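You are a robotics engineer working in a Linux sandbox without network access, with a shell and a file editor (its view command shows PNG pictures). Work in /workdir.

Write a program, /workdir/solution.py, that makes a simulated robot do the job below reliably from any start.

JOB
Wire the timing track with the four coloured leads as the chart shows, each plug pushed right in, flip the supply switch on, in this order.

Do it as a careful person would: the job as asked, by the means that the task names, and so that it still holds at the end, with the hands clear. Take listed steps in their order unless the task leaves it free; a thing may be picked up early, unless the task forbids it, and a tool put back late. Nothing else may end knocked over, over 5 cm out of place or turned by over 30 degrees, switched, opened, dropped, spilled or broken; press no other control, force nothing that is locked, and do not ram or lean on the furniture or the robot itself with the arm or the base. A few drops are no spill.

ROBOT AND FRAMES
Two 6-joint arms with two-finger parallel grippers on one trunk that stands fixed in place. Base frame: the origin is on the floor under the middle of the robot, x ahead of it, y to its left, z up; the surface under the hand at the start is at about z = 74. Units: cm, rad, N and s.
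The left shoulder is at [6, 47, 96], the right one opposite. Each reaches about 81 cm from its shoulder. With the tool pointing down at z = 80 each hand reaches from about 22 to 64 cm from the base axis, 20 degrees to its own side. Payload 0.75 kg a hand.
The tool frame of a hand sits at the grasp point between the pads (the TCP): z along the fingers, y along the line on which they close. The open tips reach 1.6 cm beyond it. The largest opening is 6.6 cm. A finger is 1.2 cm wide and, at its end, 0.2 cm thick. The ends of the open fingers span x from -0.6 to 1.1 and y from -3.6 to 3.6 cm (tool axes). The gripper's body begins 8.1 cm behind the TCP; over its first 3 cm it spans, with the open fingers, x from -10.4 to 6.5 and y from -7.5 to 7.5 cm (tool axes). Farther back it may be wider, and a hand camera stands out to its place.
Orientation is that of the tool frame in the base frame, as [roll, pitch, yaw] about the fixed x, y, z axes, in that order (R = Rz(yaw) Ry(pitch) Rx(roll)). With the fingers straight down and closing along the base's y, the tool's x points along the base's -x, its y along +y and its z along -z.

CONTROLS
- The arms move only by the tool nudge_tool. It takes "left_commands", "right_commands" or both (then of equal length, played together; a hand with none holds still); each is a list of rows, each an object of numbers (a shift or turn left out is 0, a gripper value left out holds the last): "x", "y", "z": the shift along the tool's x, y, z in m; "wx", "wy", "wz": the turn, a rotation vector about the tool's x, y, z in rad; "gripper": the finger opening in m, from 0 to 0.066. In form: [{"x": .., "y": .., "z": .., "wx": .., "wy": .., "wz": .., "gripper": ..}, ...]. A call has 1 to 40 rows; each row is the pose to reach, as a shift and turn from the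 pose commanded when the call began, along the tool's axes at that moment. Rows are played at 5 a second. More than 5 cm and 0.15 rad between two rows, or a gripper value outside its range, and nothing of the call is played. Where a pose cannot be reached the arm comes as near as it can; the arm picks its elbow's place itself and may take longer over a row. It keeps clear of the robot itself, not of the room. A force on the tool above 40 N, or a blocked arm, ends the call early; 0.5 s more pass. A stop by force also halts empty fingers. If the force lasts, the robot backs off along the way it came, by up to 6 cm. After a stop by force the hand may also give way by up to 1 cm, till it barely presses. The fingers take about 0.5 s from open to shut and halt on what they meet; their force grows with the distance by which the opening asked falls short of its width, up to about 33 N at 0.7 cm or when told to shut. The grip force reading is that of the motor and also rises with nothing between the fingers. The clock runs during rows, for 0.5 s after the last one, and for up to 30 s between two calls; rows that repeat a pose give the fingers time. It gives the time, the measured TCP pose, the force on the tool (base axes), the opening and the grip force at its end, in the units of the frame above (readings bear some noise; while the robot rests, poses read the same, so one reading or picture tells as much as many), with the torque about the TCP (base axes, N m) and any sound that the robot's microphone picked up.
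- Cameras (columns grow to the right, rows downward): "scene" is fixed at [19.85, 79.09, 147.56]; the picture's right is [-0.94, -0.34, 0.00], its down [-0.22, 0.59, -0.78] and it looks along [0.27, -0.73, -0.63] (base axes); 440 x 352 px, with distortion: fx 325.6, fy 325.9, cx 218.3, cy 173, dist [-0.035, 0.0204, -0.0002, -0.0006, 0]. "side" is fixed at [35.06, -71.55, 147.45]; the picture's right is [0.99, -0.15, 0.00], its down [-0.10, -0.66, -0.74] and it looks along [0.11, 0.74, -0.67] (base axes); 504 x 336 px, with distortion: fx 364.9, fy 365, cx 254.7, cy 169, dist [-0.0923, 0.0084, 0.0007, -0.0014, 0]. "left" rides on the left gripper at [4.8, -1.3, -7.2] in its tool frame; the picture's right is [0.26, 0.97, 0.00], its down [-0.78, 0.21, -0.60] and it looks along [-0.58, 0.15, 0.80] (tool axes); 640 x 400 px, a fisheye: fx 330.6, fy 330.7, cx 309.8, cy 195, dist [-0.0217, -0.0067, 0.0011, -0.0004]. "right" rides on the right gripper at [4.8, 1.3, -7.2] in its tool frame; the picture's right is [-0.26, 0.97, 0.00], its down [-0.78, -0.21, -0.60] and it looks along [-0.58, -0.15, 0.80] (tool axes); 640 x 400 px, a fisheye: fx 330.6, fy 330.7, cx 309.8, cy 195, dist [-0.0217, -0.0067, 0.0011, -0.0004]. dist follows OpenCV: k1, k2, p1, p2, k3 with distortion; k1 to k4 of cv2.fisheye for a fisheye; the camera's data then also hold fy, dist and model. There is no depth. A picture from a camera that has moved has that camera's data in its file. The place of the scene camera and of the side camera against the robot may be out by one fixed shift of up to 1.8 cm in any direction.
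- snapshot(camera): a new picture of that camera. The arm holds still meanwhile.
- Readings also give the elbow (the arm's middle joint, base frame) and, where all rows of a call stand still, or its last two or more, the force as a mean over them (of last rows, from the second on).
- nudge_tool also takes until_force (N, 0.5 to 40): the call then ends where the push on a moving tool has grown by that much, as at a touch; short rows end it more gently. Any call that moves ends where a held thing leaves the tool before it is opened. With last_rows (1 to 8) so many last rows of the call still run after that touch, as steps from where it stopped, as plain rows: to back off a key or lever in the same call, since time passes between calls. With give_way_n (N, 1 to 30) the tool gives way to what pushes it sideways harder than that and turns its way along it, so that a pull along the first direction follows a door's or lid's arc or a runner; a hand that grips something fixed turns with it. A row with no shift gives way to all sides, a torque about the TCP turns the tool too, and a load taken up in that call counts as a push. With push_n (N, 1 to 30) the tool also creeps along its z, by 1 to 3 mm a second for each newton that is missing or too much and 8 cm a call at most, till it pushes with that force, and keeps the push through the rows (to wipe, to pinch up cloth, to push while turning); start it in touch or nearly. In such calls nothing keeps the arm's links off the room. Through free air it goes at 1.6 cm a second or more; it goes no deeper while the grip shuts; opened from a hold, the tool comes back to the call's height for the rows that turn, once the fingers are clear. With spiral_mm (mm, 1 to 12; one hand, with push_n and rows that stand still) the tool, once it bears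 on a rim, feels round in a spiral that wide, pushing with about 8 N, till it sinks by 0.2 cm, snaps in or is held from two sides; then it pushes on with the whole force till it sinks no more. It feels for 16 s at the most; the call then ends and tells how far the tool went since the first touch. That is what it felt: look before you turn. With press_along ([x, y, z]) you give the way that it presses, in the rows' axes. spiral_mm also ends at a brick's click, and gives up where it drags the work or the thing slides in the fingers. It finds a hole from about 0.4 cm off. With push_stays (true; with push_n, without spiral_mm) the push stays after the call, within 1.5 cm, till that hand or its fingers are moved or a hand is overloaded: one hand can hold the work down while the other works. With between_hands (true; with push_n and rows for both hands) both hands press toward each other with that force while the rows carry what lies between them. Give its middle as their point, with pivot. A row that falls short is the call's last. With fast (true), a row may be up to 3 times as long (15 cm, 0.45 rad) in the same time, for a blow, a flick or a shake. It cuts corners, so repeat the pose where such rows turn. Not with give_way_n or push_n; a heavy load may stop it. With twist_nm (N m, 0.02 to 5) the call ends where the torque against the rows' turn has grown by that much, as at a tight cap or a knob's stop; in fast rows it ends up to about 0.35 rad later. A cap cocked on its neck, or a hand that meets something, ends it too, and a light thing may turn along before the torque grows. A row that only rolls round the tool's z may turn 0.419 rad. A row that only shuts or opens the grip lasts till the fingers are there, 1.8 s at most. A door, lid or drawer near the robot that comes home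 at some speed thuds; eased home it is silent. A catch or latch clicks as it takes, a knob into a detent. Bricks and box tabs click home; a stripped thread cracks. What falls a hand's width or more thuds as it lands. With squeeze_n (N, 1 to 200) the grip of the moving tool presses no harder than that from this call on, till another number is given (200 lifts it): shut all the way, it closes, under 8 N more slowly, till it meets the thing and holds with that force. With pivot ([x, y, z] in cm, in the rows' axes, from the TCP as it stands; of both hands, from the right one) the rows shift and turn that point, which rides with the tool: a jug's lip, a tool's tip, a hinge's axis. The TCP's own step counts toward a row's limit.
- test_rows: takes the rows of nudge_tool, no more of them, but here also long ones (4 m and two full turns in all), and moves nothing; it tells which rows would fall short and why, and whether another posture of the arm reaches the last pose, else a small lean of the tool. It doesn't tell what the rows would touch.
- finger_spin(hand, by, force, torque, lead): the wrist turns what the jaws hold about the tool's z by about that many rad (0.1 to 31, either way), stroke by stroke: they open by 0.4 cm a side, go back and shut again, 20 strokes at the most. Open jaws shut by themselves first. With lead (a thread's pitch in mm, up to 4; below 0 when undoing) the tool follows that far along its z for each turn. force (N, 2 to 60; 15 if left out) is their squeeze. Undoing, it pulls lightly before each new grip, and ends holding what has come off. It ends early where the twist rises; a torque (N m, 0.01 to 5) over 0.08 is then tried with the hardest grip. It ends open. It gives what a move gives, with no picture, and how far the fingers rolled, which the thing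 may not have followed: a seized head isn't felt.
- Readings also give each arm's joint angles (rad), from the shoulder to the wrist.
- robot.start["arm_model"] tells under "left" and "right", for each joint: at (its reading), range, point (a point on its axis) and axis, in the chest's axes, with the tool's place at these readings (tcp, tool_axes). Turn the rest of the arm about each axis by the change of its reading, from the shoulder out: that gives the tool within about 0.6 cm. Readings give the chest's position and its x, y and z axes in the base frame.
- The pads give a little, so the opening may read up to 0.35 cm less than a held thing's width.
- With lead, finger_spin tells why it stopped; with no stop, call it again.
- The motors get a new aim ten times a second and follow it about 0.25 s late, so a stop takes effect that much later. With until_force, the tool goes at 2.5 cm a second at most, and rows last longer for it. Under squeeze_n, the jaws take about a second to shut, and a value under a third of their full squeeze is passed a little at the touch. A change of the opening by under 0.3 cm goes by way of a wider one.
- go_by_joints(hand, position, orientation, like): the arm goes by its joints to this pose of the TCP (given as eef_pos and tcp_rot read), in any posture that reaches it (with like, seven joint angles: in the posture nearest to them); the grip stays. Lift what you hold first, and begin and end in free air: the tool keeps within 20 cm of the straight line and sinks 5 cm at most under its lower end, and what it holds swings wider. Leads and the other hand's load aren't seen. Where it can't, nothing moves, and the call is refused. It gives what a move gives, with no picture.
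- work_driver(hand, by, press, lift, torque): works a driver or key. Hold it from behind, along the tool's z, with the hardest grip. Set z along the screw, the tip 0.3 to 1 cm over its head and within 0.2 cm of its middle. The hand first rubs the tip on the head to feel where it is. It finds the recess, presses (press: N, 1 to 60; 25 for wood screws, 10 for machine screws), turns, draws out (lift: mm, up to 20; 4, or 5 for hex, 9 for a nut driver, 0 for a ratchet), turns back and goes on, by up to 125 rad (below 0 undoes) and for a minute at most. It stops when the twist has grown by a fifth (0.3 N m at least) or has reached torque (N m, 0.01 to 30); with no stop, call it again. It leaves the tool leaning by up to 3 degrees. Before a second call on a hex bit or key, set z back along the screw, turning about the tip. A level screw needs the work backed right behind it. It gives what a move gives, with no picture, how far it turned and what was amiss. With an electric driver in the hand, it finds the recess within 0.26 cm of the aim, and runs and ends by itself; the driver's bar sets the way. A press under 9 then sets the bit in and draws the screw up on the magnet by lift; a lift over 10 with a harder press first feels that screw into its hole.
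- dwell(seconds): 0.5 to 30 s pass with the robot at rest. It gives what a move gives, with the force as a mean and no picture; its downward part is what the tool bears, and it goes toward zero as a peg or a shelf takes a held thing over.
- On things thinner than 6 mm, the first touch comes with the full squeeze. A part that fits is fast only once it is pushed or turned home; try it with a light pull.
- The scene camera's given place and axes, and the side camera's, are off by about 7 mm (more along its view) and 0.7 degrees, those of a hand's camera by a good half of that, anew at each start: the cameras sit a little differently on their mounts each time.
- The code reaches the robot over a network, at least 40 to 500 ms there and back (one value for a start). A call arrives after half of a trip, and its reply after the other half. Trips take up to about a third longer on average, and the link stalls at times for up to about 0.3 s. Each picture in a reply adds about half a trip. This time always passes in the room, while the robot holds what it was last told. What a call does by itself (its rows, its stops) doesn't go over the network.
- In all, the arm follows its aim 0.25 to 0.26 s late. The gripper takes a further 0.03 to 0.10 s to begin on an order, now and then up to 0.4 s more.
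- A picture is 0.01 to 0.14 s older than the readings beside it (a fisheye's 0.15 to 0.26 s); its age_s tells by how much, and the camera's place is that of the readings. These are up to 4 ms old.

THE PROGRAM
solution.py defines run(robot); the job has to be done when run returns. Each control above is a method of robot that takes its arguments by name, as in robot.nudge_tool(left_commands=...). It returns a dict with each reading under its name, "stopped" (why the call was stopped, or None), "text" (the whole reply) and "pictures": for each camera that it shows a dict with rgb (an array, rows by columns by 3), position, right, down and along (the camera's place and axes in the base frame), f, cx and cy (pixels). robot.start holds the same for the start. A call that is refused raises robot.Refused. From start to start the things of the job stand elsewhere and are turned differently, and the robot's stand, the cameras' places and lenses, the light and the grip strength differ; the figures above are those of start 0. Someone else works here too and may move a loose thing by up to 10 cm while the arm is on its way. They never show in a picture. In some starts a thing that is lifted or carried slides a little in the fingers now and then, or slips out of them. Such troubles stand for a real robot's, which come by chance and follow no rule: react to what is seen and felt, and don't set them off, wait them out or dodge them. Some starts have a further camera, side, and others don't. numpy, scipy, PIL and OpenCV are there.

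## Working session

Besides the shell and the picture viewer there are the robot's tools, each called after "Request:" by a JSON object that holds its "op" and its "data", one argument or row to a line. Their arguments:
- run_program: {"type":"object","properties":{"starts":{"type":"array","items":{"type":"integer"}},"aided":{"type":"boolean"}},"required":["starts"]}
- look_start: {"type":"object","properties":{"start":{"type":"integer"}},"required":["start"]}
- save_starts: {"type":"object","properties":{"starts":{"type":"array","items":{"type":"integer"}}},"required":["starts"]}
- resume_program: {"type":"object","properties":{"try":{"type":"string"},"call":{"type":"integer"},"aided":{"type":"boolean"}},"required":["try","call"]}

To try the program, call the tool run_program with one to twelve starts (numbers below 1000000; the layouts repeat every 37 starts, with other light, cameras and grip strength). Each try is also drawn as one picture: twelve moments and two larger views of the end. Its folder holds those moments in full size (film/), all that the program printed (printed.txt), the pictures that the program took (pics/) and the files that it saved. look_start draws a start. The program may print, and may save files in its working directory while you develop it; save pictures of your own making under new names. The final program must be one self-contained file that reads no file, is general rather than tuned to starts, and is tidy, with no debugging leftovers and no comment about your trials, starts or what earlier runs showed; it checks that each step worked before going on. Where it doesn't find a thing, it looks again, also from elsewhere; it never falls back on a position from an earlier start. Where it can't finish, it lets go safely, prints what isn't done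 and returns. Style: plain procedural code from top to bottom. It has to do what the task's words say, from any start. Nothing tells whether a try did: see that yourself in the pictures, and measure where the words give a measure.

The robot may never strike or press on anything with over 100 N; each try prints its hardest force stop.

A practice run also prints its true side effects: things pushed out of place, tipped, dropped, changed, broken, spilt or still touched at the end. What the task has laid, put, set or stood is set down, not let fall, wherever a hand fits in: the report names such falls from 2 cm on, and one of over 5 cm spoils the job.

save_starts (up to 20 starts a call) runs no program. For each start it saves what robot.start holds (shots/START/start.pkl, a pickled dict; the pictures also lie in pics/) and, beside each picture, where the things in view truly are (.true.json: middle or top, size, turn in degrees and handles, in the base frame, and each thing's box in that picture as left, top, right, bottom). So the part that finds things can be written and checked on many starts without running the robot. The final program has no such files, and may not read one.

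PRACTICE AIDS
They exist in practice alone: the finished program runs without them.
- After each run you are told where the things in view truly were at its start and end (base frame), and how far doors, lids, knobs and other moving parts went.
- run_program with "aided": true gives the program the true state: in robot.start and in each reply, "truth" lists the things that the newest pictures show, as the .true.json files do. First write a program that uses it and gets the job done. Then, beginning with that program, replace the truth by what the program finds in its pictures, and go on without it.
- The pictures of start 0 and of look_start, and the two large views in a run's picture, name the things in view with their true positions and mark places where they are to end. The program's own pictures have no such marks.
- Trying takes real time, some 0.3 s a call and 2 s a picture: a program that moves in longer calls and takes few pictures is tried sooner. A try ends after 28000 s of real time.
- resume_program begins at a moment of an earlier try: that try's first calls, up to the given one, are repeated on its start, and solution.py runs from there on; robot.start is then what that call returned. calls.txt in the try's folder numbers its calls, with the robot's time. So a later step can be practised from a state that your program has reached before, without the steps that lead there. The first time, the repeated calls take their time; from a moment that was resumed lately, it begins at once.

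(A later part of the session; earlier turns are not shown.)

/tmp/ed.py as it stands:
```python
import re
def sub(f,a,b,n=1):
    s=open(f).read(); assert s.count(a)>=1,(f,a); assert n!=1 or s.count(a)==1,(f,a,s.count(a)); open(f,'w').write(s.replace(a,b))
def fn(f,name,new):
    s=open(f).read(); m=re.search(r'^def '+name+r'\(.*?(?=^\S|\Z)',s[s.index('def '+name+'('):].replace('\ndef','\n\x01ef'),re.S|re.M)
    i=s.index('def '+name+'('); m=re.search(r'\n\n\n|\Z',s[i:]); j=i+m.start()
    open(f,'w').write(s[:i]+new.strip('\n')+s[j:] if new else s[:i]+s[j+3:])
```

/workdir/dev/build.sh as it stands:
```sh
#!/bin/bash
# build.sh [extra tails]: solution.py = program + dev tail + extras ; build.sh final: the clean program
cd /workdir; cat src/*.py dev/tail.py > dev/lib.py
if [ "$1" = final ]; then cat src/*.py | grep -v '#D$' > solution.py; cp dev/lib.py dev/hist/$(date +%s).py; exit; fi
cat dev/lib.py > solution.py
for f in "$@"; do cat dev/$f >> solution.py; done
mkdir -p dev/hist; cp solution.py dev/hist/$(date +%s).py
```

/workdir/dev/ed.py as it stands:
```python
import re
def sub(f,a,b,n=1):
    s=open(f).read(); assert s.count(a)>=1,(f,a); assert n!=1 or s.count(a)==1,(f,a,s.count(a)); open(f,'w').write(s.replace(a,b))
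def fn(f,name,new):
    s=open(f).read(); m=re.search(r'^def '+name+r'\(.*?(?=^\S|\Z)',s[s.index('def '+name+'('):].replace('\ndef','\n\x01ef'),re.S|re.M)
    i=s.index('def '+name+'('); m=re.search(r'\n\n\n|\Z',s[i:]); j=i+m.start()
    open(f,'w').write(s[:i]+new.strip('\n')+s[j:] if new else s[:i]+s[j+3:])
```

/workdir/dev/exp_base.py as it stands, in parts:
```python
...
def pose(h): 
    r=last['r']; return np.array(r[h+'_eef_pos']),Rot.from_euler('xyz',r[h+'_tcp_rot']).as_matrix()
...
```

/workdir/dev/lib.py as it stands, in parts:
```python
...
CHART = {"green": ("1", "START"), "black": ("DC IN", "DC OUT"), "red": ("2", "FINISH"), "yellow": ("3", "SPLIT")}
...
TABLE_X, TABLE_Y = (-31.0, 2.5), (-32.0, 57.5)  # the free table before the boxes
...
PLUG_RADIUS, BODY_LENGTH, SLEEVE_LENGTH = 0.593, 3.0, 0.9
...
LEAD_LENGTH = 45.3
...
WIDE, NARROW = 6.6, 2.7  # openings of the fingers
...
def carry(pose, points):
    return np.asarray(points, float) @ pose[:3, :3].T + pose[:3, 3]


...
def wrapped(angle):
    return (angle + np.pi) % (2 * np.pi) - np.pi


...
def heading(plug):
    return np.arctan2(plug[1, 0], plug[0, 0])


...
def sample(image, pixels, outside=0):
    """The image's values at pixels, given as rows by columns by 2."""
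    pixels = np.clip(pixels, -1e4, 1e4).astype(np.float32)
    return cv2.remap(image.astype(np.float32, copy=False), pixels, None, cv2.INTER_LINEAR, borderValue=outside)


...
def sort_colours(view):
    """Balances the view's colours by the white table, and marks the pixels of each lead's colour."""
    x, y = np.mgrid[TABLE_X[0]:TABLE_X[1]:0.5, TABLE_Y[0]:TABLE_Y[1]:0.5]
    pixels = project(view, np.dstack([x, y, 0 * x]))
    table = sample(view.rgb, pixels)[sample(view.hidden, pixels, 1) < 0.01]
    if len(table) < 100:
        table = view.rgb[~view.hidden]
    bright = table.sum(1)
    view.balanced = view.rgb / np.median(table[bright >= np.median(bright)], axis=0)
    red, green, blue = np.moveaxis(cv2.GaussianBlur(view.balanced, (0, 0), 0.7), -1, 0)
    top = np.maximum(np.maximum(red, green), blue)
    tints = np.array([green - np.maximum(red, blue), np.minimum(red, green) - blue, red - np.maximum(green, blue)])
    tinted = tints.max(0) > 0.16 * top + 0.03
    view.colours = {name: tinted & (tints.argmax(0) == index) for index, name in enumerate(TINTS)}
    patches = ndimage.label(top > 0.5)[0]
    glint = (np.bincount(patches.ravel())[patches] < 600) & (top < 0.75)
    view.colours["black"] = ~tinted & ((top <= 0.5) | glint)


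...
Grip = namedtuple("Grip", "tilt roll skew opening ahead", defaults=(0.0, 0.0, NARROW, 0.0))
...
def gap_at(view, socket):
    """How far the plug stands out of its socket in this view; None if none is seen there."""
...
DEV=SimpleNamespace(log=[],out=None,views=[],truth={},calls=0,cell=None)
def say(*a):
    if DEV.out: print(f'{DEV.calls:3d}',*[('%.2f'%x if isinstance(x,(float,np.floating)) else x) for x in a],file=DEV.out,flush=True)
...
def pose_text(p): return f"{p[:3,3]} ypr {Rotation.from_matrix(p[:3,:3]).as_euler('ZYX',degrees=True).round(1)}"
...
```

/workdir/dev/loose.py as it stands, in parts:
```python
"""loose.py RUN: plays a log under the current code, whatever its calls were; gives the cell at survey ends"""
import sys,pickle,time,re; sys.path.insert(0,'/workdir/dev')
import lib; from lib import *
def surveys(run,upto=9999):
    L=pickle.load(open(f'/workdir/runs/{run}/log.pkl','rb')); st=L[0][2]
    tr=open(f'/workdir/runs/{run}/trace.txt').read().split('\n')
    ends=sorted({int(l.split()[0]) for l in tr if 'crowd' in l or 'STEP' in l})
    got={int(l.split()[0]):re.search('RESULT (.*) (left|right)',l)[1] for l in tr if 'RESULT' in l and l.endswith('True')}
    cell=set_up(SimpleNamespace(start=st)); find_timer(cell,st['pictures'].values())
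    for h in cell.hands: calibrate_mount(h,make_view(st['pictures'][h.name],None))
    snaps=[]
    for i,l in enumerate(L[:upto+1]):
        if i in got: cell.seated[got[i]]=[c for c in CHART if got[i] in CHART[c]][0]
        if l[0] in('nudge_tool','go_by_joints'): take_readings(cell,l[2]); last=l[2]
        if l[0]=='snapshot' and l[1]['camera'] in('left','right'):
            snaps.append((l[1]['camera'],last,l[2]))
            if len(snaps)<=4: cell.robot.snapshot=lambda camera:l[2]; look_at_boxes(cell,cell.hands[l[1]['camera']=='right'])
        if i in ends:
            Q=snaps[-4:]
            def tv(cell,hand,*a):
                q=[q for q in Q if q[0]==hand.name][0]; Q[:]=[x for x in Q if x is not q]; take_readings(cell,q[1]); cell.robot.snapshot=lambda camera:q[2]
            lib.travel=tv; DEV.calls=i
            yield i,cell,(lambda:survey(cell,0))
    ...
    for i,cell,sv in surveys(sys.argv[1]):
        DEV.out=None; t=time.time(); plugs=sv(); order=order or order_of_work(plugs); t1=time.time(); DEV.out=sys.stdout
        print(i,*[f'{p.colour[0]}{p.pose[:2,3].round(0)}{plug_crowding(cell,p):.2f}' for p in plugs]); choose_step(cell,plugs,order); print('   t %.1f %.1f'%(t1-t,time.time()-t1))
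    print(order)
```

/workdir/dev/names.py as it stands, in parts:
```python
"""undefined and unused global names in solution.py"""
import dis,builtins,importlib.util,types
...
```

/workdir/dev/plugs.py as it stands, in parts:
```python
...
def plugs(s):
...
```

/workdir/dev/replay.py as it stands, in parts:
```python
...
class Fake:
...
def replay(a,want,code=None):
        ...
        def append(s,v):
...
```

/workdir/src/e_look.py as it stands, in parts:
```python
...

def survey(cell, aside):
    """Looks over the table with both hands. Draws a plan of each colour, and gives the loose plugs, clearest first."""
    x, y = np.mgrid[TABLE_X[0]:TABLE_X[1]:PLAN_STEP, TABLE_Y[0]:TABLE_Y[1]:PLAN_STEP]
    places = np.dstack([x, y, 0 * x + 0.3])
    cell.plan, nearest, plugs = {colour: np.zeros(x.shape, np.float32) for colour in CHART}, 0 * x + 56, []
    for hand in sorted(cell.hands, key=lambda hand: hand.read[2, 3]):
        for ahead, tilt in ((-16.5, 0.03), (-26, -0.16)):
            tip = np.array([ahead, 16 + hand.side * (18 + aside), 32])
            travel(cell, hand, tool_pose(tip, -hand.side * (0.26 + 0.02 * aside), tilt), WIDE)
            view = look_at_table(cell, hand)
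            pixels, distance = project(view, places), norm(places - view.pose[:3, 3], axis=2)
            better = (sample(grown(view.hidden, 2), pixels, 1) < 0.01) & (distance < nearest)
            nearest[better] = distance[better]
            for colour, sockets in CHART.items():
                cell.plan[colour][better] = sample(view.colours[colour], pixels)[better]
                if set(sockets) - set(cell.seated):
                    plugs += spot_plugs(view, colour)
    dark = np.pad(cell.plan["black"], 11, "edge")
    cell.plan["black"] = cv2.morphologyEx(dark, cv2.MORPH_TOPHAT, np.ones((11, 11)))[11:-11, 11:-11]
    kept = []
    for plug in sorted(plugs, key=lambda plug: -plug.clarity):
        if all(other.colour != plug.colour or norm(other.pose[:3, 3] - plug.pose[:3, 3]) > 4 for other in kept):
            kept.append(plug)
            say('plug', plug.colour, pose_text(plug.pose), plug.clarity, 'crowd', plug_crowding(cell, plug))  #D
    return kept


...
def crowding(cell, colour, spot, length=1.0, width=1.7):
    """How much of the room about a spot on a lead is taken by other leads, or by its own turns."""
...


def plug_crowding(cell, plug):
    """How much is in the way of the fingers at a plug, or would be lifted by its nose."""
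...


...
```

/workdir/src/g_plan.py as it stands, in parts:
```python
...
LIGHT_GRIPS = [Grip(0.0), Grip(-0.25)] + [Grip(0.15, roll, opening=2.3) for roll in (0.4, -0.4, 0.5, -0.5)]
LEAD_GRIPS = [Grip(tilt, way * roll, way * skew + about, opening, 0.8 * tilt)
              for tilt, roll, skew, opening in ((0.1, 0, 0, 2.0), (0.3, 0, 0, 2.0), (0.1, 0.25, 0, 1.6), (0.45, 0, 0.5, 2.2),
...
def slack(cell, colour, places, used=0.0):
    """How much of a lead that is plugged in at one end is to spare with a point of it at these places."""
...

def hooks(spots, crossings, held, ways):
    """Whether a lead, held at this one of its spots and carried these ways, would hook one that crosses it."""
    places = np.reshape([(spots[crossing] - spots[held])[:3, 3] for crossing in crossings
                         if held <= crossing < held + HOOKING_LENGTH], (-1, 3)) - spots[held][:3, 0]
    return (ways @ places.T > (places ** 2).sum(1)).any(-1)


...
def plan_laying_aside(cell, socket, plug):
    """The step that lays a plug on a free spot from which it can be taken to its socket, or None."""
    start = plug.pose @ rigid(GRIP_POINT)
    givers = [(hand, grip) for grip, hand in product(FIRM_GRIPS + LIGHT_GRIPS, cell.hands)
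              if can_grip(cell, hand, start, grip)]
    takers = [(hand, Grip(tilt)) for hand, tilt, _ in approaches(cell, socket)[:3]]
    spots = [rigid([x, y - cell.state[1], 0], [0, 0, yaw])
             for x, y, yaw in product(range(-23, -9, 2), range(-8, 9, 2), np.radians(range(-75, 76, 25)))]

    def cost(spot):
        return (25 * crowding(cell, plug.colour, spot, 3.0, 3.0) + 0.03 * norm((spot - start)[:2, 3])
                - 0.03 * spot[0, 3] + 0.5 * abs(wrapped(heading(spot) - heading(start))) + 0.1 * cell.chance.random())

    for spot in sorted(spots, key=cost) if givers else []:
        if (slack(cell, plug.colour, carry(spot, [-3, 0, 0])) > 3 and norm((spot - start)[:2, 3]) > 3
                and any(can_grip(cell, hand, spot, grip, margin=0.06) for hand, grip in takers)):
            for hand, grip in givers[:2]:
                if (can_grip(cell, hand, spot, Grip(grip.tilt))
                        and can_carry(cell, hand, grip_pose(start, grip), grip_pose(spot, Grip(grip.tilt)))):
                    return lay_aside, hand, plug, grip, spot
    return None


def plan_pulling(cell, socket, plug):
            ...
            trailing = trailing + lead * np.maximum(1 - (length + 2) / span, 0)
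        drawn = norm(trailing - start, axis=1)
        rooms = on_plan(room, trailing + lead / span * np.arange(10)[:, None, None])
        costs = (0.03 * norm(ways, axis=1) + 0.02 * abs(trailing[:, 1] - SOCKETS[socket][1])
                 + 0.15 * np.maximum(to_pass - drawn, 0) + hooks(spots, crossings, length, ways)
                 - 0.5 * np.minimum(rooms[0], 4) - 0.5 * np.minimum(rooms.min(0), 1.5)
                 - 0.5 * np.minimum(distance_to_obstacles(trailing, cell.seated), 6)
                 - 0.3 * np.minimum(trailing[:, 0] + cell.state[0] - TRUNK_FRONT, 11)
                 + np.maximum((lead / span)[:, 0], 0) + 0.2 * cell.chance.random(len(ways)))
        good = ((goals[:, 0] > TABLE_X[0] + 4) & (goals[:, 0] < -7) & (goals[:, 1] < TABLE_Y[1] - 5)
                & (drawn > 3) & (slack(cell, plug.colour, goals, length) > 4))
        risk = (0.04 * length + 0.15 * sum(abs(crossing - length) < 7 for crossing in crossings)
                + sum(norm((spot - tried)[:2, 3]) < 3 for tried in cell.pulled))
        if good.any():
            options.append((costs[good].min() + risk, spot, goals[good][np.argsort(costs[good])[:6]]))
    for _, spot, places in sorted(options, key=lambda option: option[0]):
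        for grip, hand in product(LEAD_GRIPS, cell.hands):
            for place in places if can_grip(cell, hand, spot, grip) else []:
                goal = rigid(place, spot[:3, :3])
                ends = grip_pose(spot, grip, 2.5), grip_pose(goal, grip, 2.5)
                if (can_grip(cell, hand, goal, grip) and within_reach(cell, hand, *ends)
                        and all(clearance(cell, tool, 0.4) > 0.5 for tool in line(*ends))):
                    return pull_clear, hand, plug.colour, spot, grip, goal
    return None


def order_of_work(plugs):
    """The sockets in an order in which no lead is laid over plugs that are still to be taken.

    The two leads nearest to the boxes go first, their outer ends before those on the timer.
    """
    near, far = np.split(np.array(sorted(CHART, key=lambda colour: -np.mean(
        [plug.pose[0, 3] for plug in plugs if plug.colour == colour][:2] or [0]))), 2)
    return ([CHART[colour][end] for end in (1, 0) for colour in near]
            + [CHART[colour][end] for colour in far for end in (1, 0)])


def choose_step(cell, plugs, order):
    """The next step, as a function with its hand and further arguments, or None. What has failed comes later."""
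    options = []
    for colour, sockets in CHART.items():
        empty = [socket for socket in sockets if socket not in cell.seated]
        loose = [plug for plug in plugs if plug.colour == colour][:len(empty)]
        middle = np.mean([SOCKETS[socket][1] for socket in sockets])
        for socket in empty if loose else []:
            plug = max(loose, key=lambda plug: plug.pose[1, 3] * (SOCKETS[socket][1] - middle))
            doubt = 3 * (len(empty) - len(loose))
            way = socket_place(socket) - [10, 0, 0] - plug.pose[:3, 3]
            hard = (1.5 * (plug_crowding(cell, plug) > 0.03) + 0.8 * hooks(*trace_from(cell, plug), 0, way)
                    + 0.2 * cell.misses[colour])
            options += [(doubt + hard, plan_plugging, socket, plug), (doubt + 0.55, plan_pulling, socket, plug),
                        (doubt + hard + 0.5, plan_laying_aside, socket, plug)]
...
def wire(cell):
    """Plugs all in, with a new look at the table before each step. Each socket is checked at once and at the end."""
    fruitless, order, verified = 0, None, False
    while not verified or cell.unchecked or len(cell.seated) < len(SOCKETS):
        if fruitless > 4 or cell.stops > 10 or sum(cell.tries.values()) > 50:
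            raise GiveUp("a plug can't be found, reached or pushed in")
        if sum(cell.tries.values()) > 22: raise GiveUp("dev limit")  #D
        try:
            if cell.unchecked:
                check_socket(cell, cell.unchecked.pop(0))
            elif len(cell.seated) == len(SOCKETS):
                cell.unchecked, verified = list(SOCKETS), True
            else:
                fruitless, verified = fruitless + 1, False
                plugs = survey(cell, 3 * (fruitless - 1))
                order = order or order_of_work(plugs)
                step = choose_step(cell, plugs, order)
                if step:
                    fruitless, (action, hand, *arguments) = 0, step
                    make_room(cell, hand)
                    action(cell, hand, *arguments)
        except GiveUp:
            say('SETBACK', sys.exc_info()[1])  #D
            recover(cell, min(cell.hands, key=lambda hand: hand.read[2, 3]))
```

```bash
cd /workdir/src; python3 - <<'E'
import sys; sys.path.insert(0,'/workdir/dev')
from ed import *
sub('g_plan.py','''def hooks(spots''','''def overhang(cell, plug, places, used=0.0):
    """How far a loose lead, held this far from a plug and brought to these places, may bow over the table's edge."""
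    others = [other for other in cell.loose[plug.colour] if other is not plug]
    if not others:
        return 0 * places[..., 0]
    x, y, _ = carry(others[0].pose, [-BODY_LENGTH - SLEEVE_LENGTH, 0, 0])
    bow = 0.4 * np.sqrt(np.maximum((LEAD_LENGTH - used) ** 2 - (places[..., 1] - y) ** 2, 0))
    return np.maximum(TABLE_X[0] + 2 + bow - (places[..., 0] + x) / 2, 0)


def hooks(spots''')
sub('g_plan.py','''        return (25 * crowding(cell, plug.colour, spot, 3.0, 3.0) + 0.03 * norm((spot - start)[:2, 3])
                - 0.03 * spot[0, 3] + 0.5 * abs(wrapped(heading(spot) - heading(start))) + 0.1 * cell.chance.random())
''','''        return (25 * crowding(cell, plug.colour, spot, 3.0, 3.0) + 0.25 * overhang(cell, plug, spot[:3, 3])
                + 0.03 * (norm((spot - start)[:2, 3]) - spot[0, 3])
                + 0.5 * abs(wrapped(heading(spot) - heading(start))) + 0.1 * cell.chance.random())
''')
sub('g_plan.py','''        if (slack(cell, plug.colour, carry(spot, [-3, 0, 0])) > 3 and norm((spot - start)[:2, 3]) > 3
''','''        if (slack(cell, plug.colour, carry(spot, [-3, 0, 0])) > 3 and norm((spot - start)[:2, 3]) > 3
                and overhang(cell, plug, spot[:3, 3]) < 6
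''')
sub('g_plan.py','''                 + np.maximum((lead / span)[:, 0], 0) + 0.2 * cell.chance.random(len(ways)))
''','''                 + 0.25 * overhang(cell, plug, goals, length)
                 + np.maximum((lead / span)[:, 0], 0) + 0.2 * cell.chance.random(len(ways)))
''')
sub('g_plan.py','''    for _, spot, places in sorted(options, key=lambda option: option[0]):
        for grip, hand in product(LEAD_GRIPS, cell.hands):
''','''    for _, spot, places, grips in sorted(options, key=lambda option: option[0]):
        for grip, hand in product(grips, cell.hands):
''')
sub('g_plan.py','''            options.append((costs[good].min() + risk, spot, goals[good][np.argsort(costs[good])[:6]]))
''','''            options += [(costs[good].min() + risk + doubt, spot, goals[good][np.argsort(costs[good])[:6]], grips)
                        for doubt, grips in LEAD_GRIPS.items()]
''')
s=open('g_plan.py').read(); i=s.index('LEAD_GRIPS = '); j=s.index('\n\n\n',i)
s=s[:i]+'''# Grips on a bare lead, by how doubtful they are; each leans either way and faces either end.
LEAD_GRIPS = {doubt: [Grip(tilt, way * roll, way * skew + about, opening, 0.8 * tilt)
                      for tilt, roll, skew, opening in grips
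                      for way in ((1, -1) if roll or skew else (1,)) for about in (0, np.pi)]
              for doubt, grips in ((0.0, [(0.1, 0, 0, 2.0), (0.3, 0, 0, 2.0), (0.1, 0.25, 0, 1.6)]),
                                   (0.3, [(0.45, 0, 0.5, 2.2), (0.6, 0, 0.75, NARROW)]),
                                   (1.2, [(0.1, 0.36, 0, 1.4), (0.1, 0.45, 0, 1.4), (0.1, 0.5, 0, 1.1)]))}'''+s[j:]
open('g_plan.py','w').write(s)
sub('g_plan.py','''        loose = [plug for plug in plugs if plug.colour == colour][:len(empty)]
''','''        loose = cell.loose[colour]
''')
fn('g_plan.py','order_of_work','''def order_of_work(cell):
    """The sockets in an order in which no lead is laid over plugs that are still to be taken.

    The two leads nearest to the boxes go first, their outer ends before those on the timer.
    """
    colours = sorted(CHART, key=lambda colour: -np.mean([plug.pose[0, 3] for plug in cell.loose[colour]] or [0]))
    return ([CHART[colour][end] for end in (1, 0) for colour in colours[:2]]
            + [CHART[colour][end] for colour in colours[2:] for end in (1, 0)])''')
sub('g_plan.py','def choose_step(cell, plugs, order)','def choose_step(cell, order)')
sub('g_plan.py','''                plugs = survey(cell, 3 * (fruitless - 1))
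                order = order or order_of_work(plugs)
                step = choose_step(cell, plugs, order)
''','''                survey(cell, 3 * (fruitless - 1))
                order = order or order_of_work(cell)
                step = choose_step(cell, order)
''')
sub('e_look.py','''    kept = []
    for plug in sorted(plugs, key=lambda plug: -plug.clarity):
        if all(other.colour != plug.colour or norm(other.pose[:3, 3] - plug.pose[:3, 3]) > 4 for other in kept):
            kept.append(plug)
            say('plug', plug.colour, pose_text(plug.pose), plug.clarity, 'crowd', plug_crowding(cell, plug))  #D
    return kept
''','''    cell.loose = {colour: [] for colour in CHART}
    for plug in sorted(plugs, key=lambda plug: -plug.clarity):
        known = cell.loose[plug.colour]
        if (len(known) < len(empty_sockets(cell, plug.colour))
                and all(norm(other.pose[:3, 3] - plug.pose[:3, 3]) > 5 for other in known)):
            known.append(plug)
            say('plug', plug.colour, pose_text(plug.pose), plug.clarity, 'crowd', plug_crowding(cell, plug))  #D
''')
sub('e_look.py','''            for colour, sockets in CHART.items():
                cell.plan[colour][better] = sample(view.colours[colour], pixels)[better]
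                if set(sockets) - set(cell.seated):
''','''            for colour in CHART:
                cell.plan[colour][better] = sample(view.colours[colour], pixels)[better]
                if empty_sockets(cell, colour):
''')
sub('e_look.py','''Draws a plan of each colour, and gives the loose plugs, clearest first."""''','''Draws a plan of each colour, and notes the loose plugs."""''')
sub('e_look.py','''def survey(cell''','''def empty_sockets(cell, colour):
    return [socket for socket in CHART[colour] if socket not in cell.seated]


def survey(cell''')
sub('g_plan.py','''        empty = [socket for socket in sockets if socket not in cell.seated]
        loose = cell.loose[colour]
''','''        empty, loose = empty_sockets(cell, colour), cell.loose[colour]
''')
E
cd ../dev; ./build.sh; python3 names.py; python3 - <<'E'
import re
s=open('loose.py').read()
s=s.replace("plugs=sv(); order=order or order_of_work(plugs)","sv(); plugs=sum(cell.loose.values(),[]); order=order or order_of_work(cell)").replace("choose_step(cell,plugs,order)","choose_step(cell,order)")
open('loose.py','w').write(s)
E
python3 loose.py 024_start140 | grep -v '   t ' | sed -E 's/ +/ /g' | cut -c1-170 | sed -n '1,2p;19,34p'
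```

```text
unused []
22 g[ -7. -13.]0.00 g[-11. 39.]0.00 b[-13. -17.]0.00 b[-5. 35.]0.16 r[-6. 48.]0.00 r[-3. -5.]0.00 y[-28. -6.]0.00 y[-29. 47.]0.29
 22 STEP FINISH plug_in right [0.35 0.2 0. 2.3 0. ] FINISH 0.0
264 g[-15. 13.]0.07 y[-28. -6.]0.00 y[-29. 47.]0.27
264 STEP 1 pull_clear left [-16.66 19.78 0.2 ] ypr [-76.1 0. 0. ] [0.1 0. 0. 2. 0.08] [-20.66 25.78 0.2 ] ypr [-76.1 0. 0. ]
284 g[-14. 21.]0.01 y[-28. -6.]0.00 y[-29. 47.]0.23
284 STEP 1 plug_in left [0.35 0. 0. 2.7 0. ] 1 -0.0
313 y[-28. -6.]0.00 y[-29. 47.]0.20
313 STEP SPLIT pull_clear right [-27.37 18.73 0.2 ] ypr [109.5 0. 0. ] [0.1 0.25 0. 1.6 0.08] [-7.37 4.73 0.2 ] ypr [109.5 0. 0. ]
337 y[-28. -6.]0.00 y[-29. 47.]0.26
337 STEP SPLIT pull_clear right [-27.24 17.76 0.2 ] ypr [101.2 0. 0. ] [0.1 0.25 0. 1.6 0.08] [-7.24 5.76 0.2 ] ypr [101.2 0. 0. ]
357 y[-27. -5.]0.11 y[-29. 47.]0.25
357 STEP SPLIT pull_clear right [-27.38 18.74 0.2 ] ypr [108. 0. 0.] [0.1 0.25 0. 1.6 0.08] [-7.38 4.74 0.2 ] ypr [108. 0. 0.]
377 y[-27. -5.]0.09 y[-29. 47.]0.27
377 STEP 3 pull_clear left [-27.61 16.9 0.2 ] ypr [-124.1 0. 0. ] [ 0.1 -0.25 0. 1.6 0.08] [-9.61 36.9 0.2 ] ypr [-124.1 0. 0. ]
398 y[-15. 6.]0.09 y[-30. 52.]0.07
398 STEP 3 pull_clear left [-19.97 15.69 0.2 ] ypr [-61.7 0. 0. ] [0.1 0. 0. 2. 0.08] [-7.97 25.69 0.2 ] ypr [-61.7 0. 0. ]
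['FINISH', 'DC OUT', '2', 'DC IN', 'START', '1', 'SPLIT', '3']
```

```bash
cd /workdir/dev; cat > t14.py <<'E'
import os; os.environ['KEEP']='1'
from loose import *
run,n=sys.argv[1],int(sys.argv[2])
for i,c,sv in surveys(run,n):
    if i==n: sv()
im=np.ones(c.plan['red'].shape+(3,))*255
for k,col in dict(black=(0,0,0),red=(255,0,0),green=(0,160,0),yellow=(230,190,0)).items(): a=c.plan[k][...,None]; im=im*(1-a)+a*col
im=cv2.resize(im[::-1,::-1].astype(np.uint8),(1280,480),interpolation=cv2.INTER_NEAREST)
vs=[]
for v in DEV.views[-4:]:
    r=v.rgb.copy(); r[v.colours['black']&~v.hidden]=[200,0,200]; r[v.hidden]=r[v.hidden]*.7+[0,0,60]; vs.append(r[::-1,::-1].astype(np.uint8))
cv2.imwrite('/workdir/view/a.png',np.vstack([im,np.hstack([vs[1],vs[3]])])[...,::-1])
E
python3 t14.py 024_start140 313
```

```text
(no output)
```

View /workdir/view/a.png

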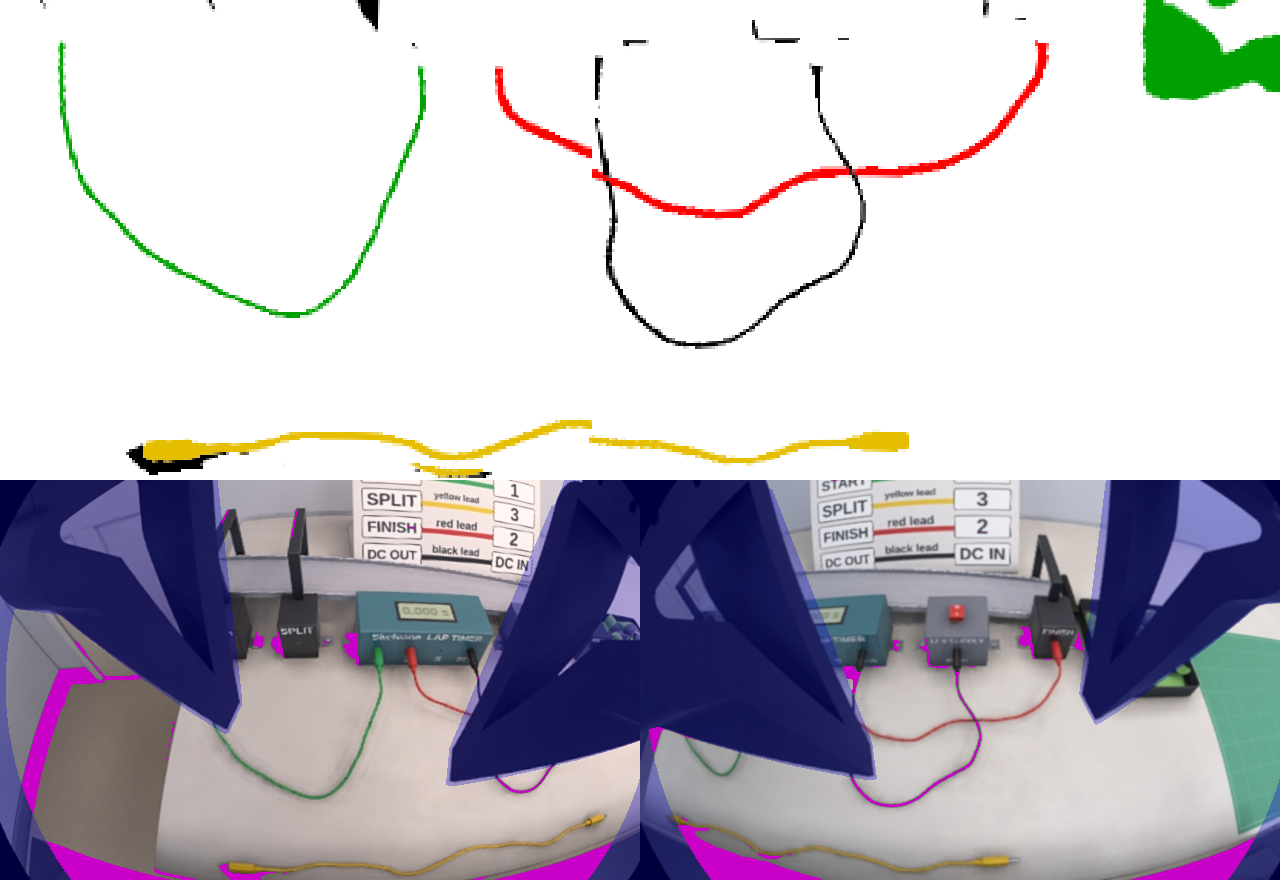

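```bash
cd /workdir/src; python3 - <<'E'
import sys; sys.path.insert(0,'/workdir/dev')
from ed import *
sub('d_plugs.py','''    patches = ndimage.label(top > 0.5)[0]
    glint = (np.bincount(patches.ravel())[patches] < 600) & (top < 0.75)
    view.colours["black"] = ~tinted & ((top <= 0.5) | glint)
''','''    surroundings = np.ones((int(2.5 * view.lens["f"] / max(view.pose[2, 3], 5)) | 1,) * 2)
    dark = top < 0.52 * np.clip(cv2.morphologyEx(top, cv2.MORPH_CLOSE, surroundings), 0.6, 1)
    patches = ndimage.label(~dark)[0]
    glints = (np.bincount(patches.ravel())[patches] < surroundings.size / 5) & (top < 0.75)
    view.colours["black"] = ~tinted & (dark | glints)
''')
E
cd ../dev; ./build.sh; cat replay.py | head -30; python3 t14.py 024_start140 313; cat > t15.py <<'E'
from replay import *
import lib,re
lib.DEV.out=sys.stdout
for run in sys.argv[1:]:
    tr=open(f'/workdir/runs/{run}/trace.txt').read().split('\n')
    G={int(l.split()[0]):re.search('gap (DC \w+)',l)[1] for l in tr if 'gap DC' in l}
    m=replay(run,set(G))
    for v in m.DEV.views:
        if v.number in G:
            lib.DEV.calls=v.number; lib.gap_at(v,G[v.number]); lib.sort_colours(v); lib.gap_at(v,G[v.number])
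E
for s in 130 132 133 134; do python3 t15.py 024_start$s > /tmp/g$s.txt 2>&1 & done; wait; cat /tmp/g13?.txt | paste - -
```

```text
"""replay.py RUN calls [crop x,y,w,h,k] [raw]: replays a run with the code it ran with, draws those pictures"""
import sys,glob,os,pickle,importlib.util
sys.path.insert(0,'/workdir/dev')
from mont import *
def rundir(a): return sorted(glob.glob('/workdir/runs/*'))[-1] if a=='-' else glob.glob('/workdir/runs/'+a)[0]
class Done(BaseException): pass
class Fake:
    class Refused(Exception): pass
    def __init__(s,L,last): s.L=L; s.start=L[0][2]; s.i=0; s.last=min(last,len(L)-1)
    def __getattr__(s,n):
        def call(**kw):
            s.i+=1
            if s.i>s.last: raise Done()
            if s.L[s.i][0]!=n: print('diverged at',s.i); raise Done()
            if isinstance(s.L[s.i][2],str): raise s.Refused(s.L[s.i][2])
            return s.L[s.i][2]
        return call
def replay(a,want,code=None):
    d=rundir(a); os.environ['KEEP']='1'
    code=code or os.environ.get("CODE") or d+"/solution.py"
    sp=importlib.util.spec_from_file_location('m',code); m=importlib.util.module_from_spec(sp); sp.loader.exec_module(m)
    class Keep(list):
        def append(s,v):
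            if v.number in want: list.append(s,v)
    m.DEV.views=Keep(); os.chdir('/tmp')
    try: m.run(Fake(pickle.load(open(d+'/log.pkl','rb')),max(want)))
    except Done: pass
    return m
def draw(m,v,crop,raw=False):
    x,y,w,h,k=crop
/workdir/dev/t15.py:6: SyntaxWarning: invalid escape sequence '\w'	  G={int(l.split()[0]):re.search('gap (DC \w+)',l)[1] for l in tr if 'gap DC' in l}
173 gap DC OUT 0.01 0.87 1.00	173 gap DC OUT 0.01 0.87 0.98
297 gap DC IN -0.05 0.80 1.00	297 gap DC IN -0.05 0.80 0.99
389 gap DC IN -0.01 0.71 1.00	389 gap DC IN -0.01 0.71 0.98
392 gap DC OUT -0.01 0.87 1.00	392 gap DC OUT -0.01 0.87 0.99
/workdir/dev/t15.py:6: SyntaxWarning: invalid escape sequence '\w'	  G={int(l.split()[0]):re.search('gap (DC \w+)',l)[1] for l in tr if 'gap DC' in l}
254 gap DC OUT -0.13 0.90 1.00	254 gap DC OUT -0.13 0.90 0.96
285 gap DC IN -0.02 0.74 1.00	285 gap DC IN -0.02 0.74 0.99
297 gap DC IN 0.03 0.67 1.00	297 gap DC IN 0.03 0.67 0.99
300 gap DC OUT -0.01 0.96 0.99	300 gap DC OUT -0.01 0.96 0.97
/workdir/dev/t15.py:6: SyntaxWarning: invalid escape sequence '\w'	  G={int(l.split()[0]):re.search('gap (DC \w+)',l)[1] for l in tr if 'gap DC' in l}
309 gap DC IN -0.10 0.87 1.00	309 gap DC IN -0.10 0.87 0.98
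397 gap DC OUT 0.03 0.91 0.98	397 gap DC OUT 0.03 0.91 0.95
489 gap DC IN -0.03 0.87 1.00	489 gap DC IN -0.03 0.87 0.98
491 gap DC OUT -0.09 0.93 1.00	491 gap DC OUT -0.09 0.93 0.97
/workdir/dev/t15.py:6: SyntaxWarning: invalid escape sequence '\w'	  G={int(l.split()[0]):re.search('gap (DC \w+)',l)[1] for l in tr if 'gap DC' in l}
285 gap DC OUT -0.01 0.94 0.98	285 gap DC OUT -0.01 0.94 0.97
385 gap DC IN 0.01 1.00 0.99	385 gap DC IN 0.01 1.00 0.98
399 gap DC IN 0.00 0.98 0.99	399 gap DC IN 0.00 0.98 0.97
401 gap DC OUT -0.09 1.00 1.00	401 gap DC OUT -0.09 1.00 0.98
```

View /workdir/view/a.png

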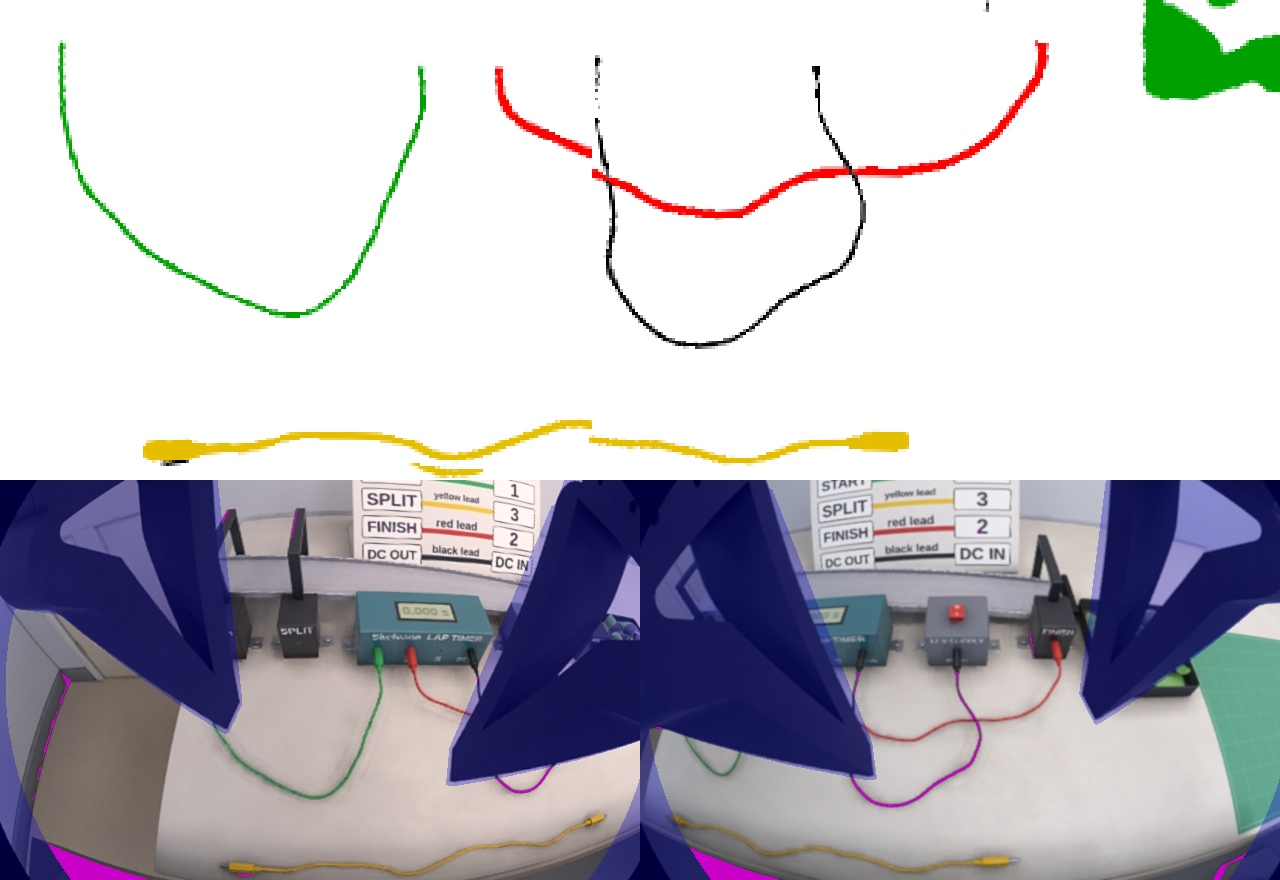

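```bash
cd /workdir/src; python3 - <<'E'
import sys; sys.path.insert(0,'/workdir/dev')
from ed import *
sub('d_plugs.py','''    surroundings = np.ones((int(2.5 * view.lens["f"] / max(view.pose[2, 3], 5)) | 1,) * 2)
    dark = top < 0.52 * np.clip(''','''    height = max(view.pose[2, 3], 5)
    surroundings = np.ones((int(2.5 * view.lens["f"] / height) | 1,) * 2)
    dark = top < (0.47 + 0.0025 * height) * np.clip(''')
E
cd ..; dev/build.sh
```

```text
(no output)
```

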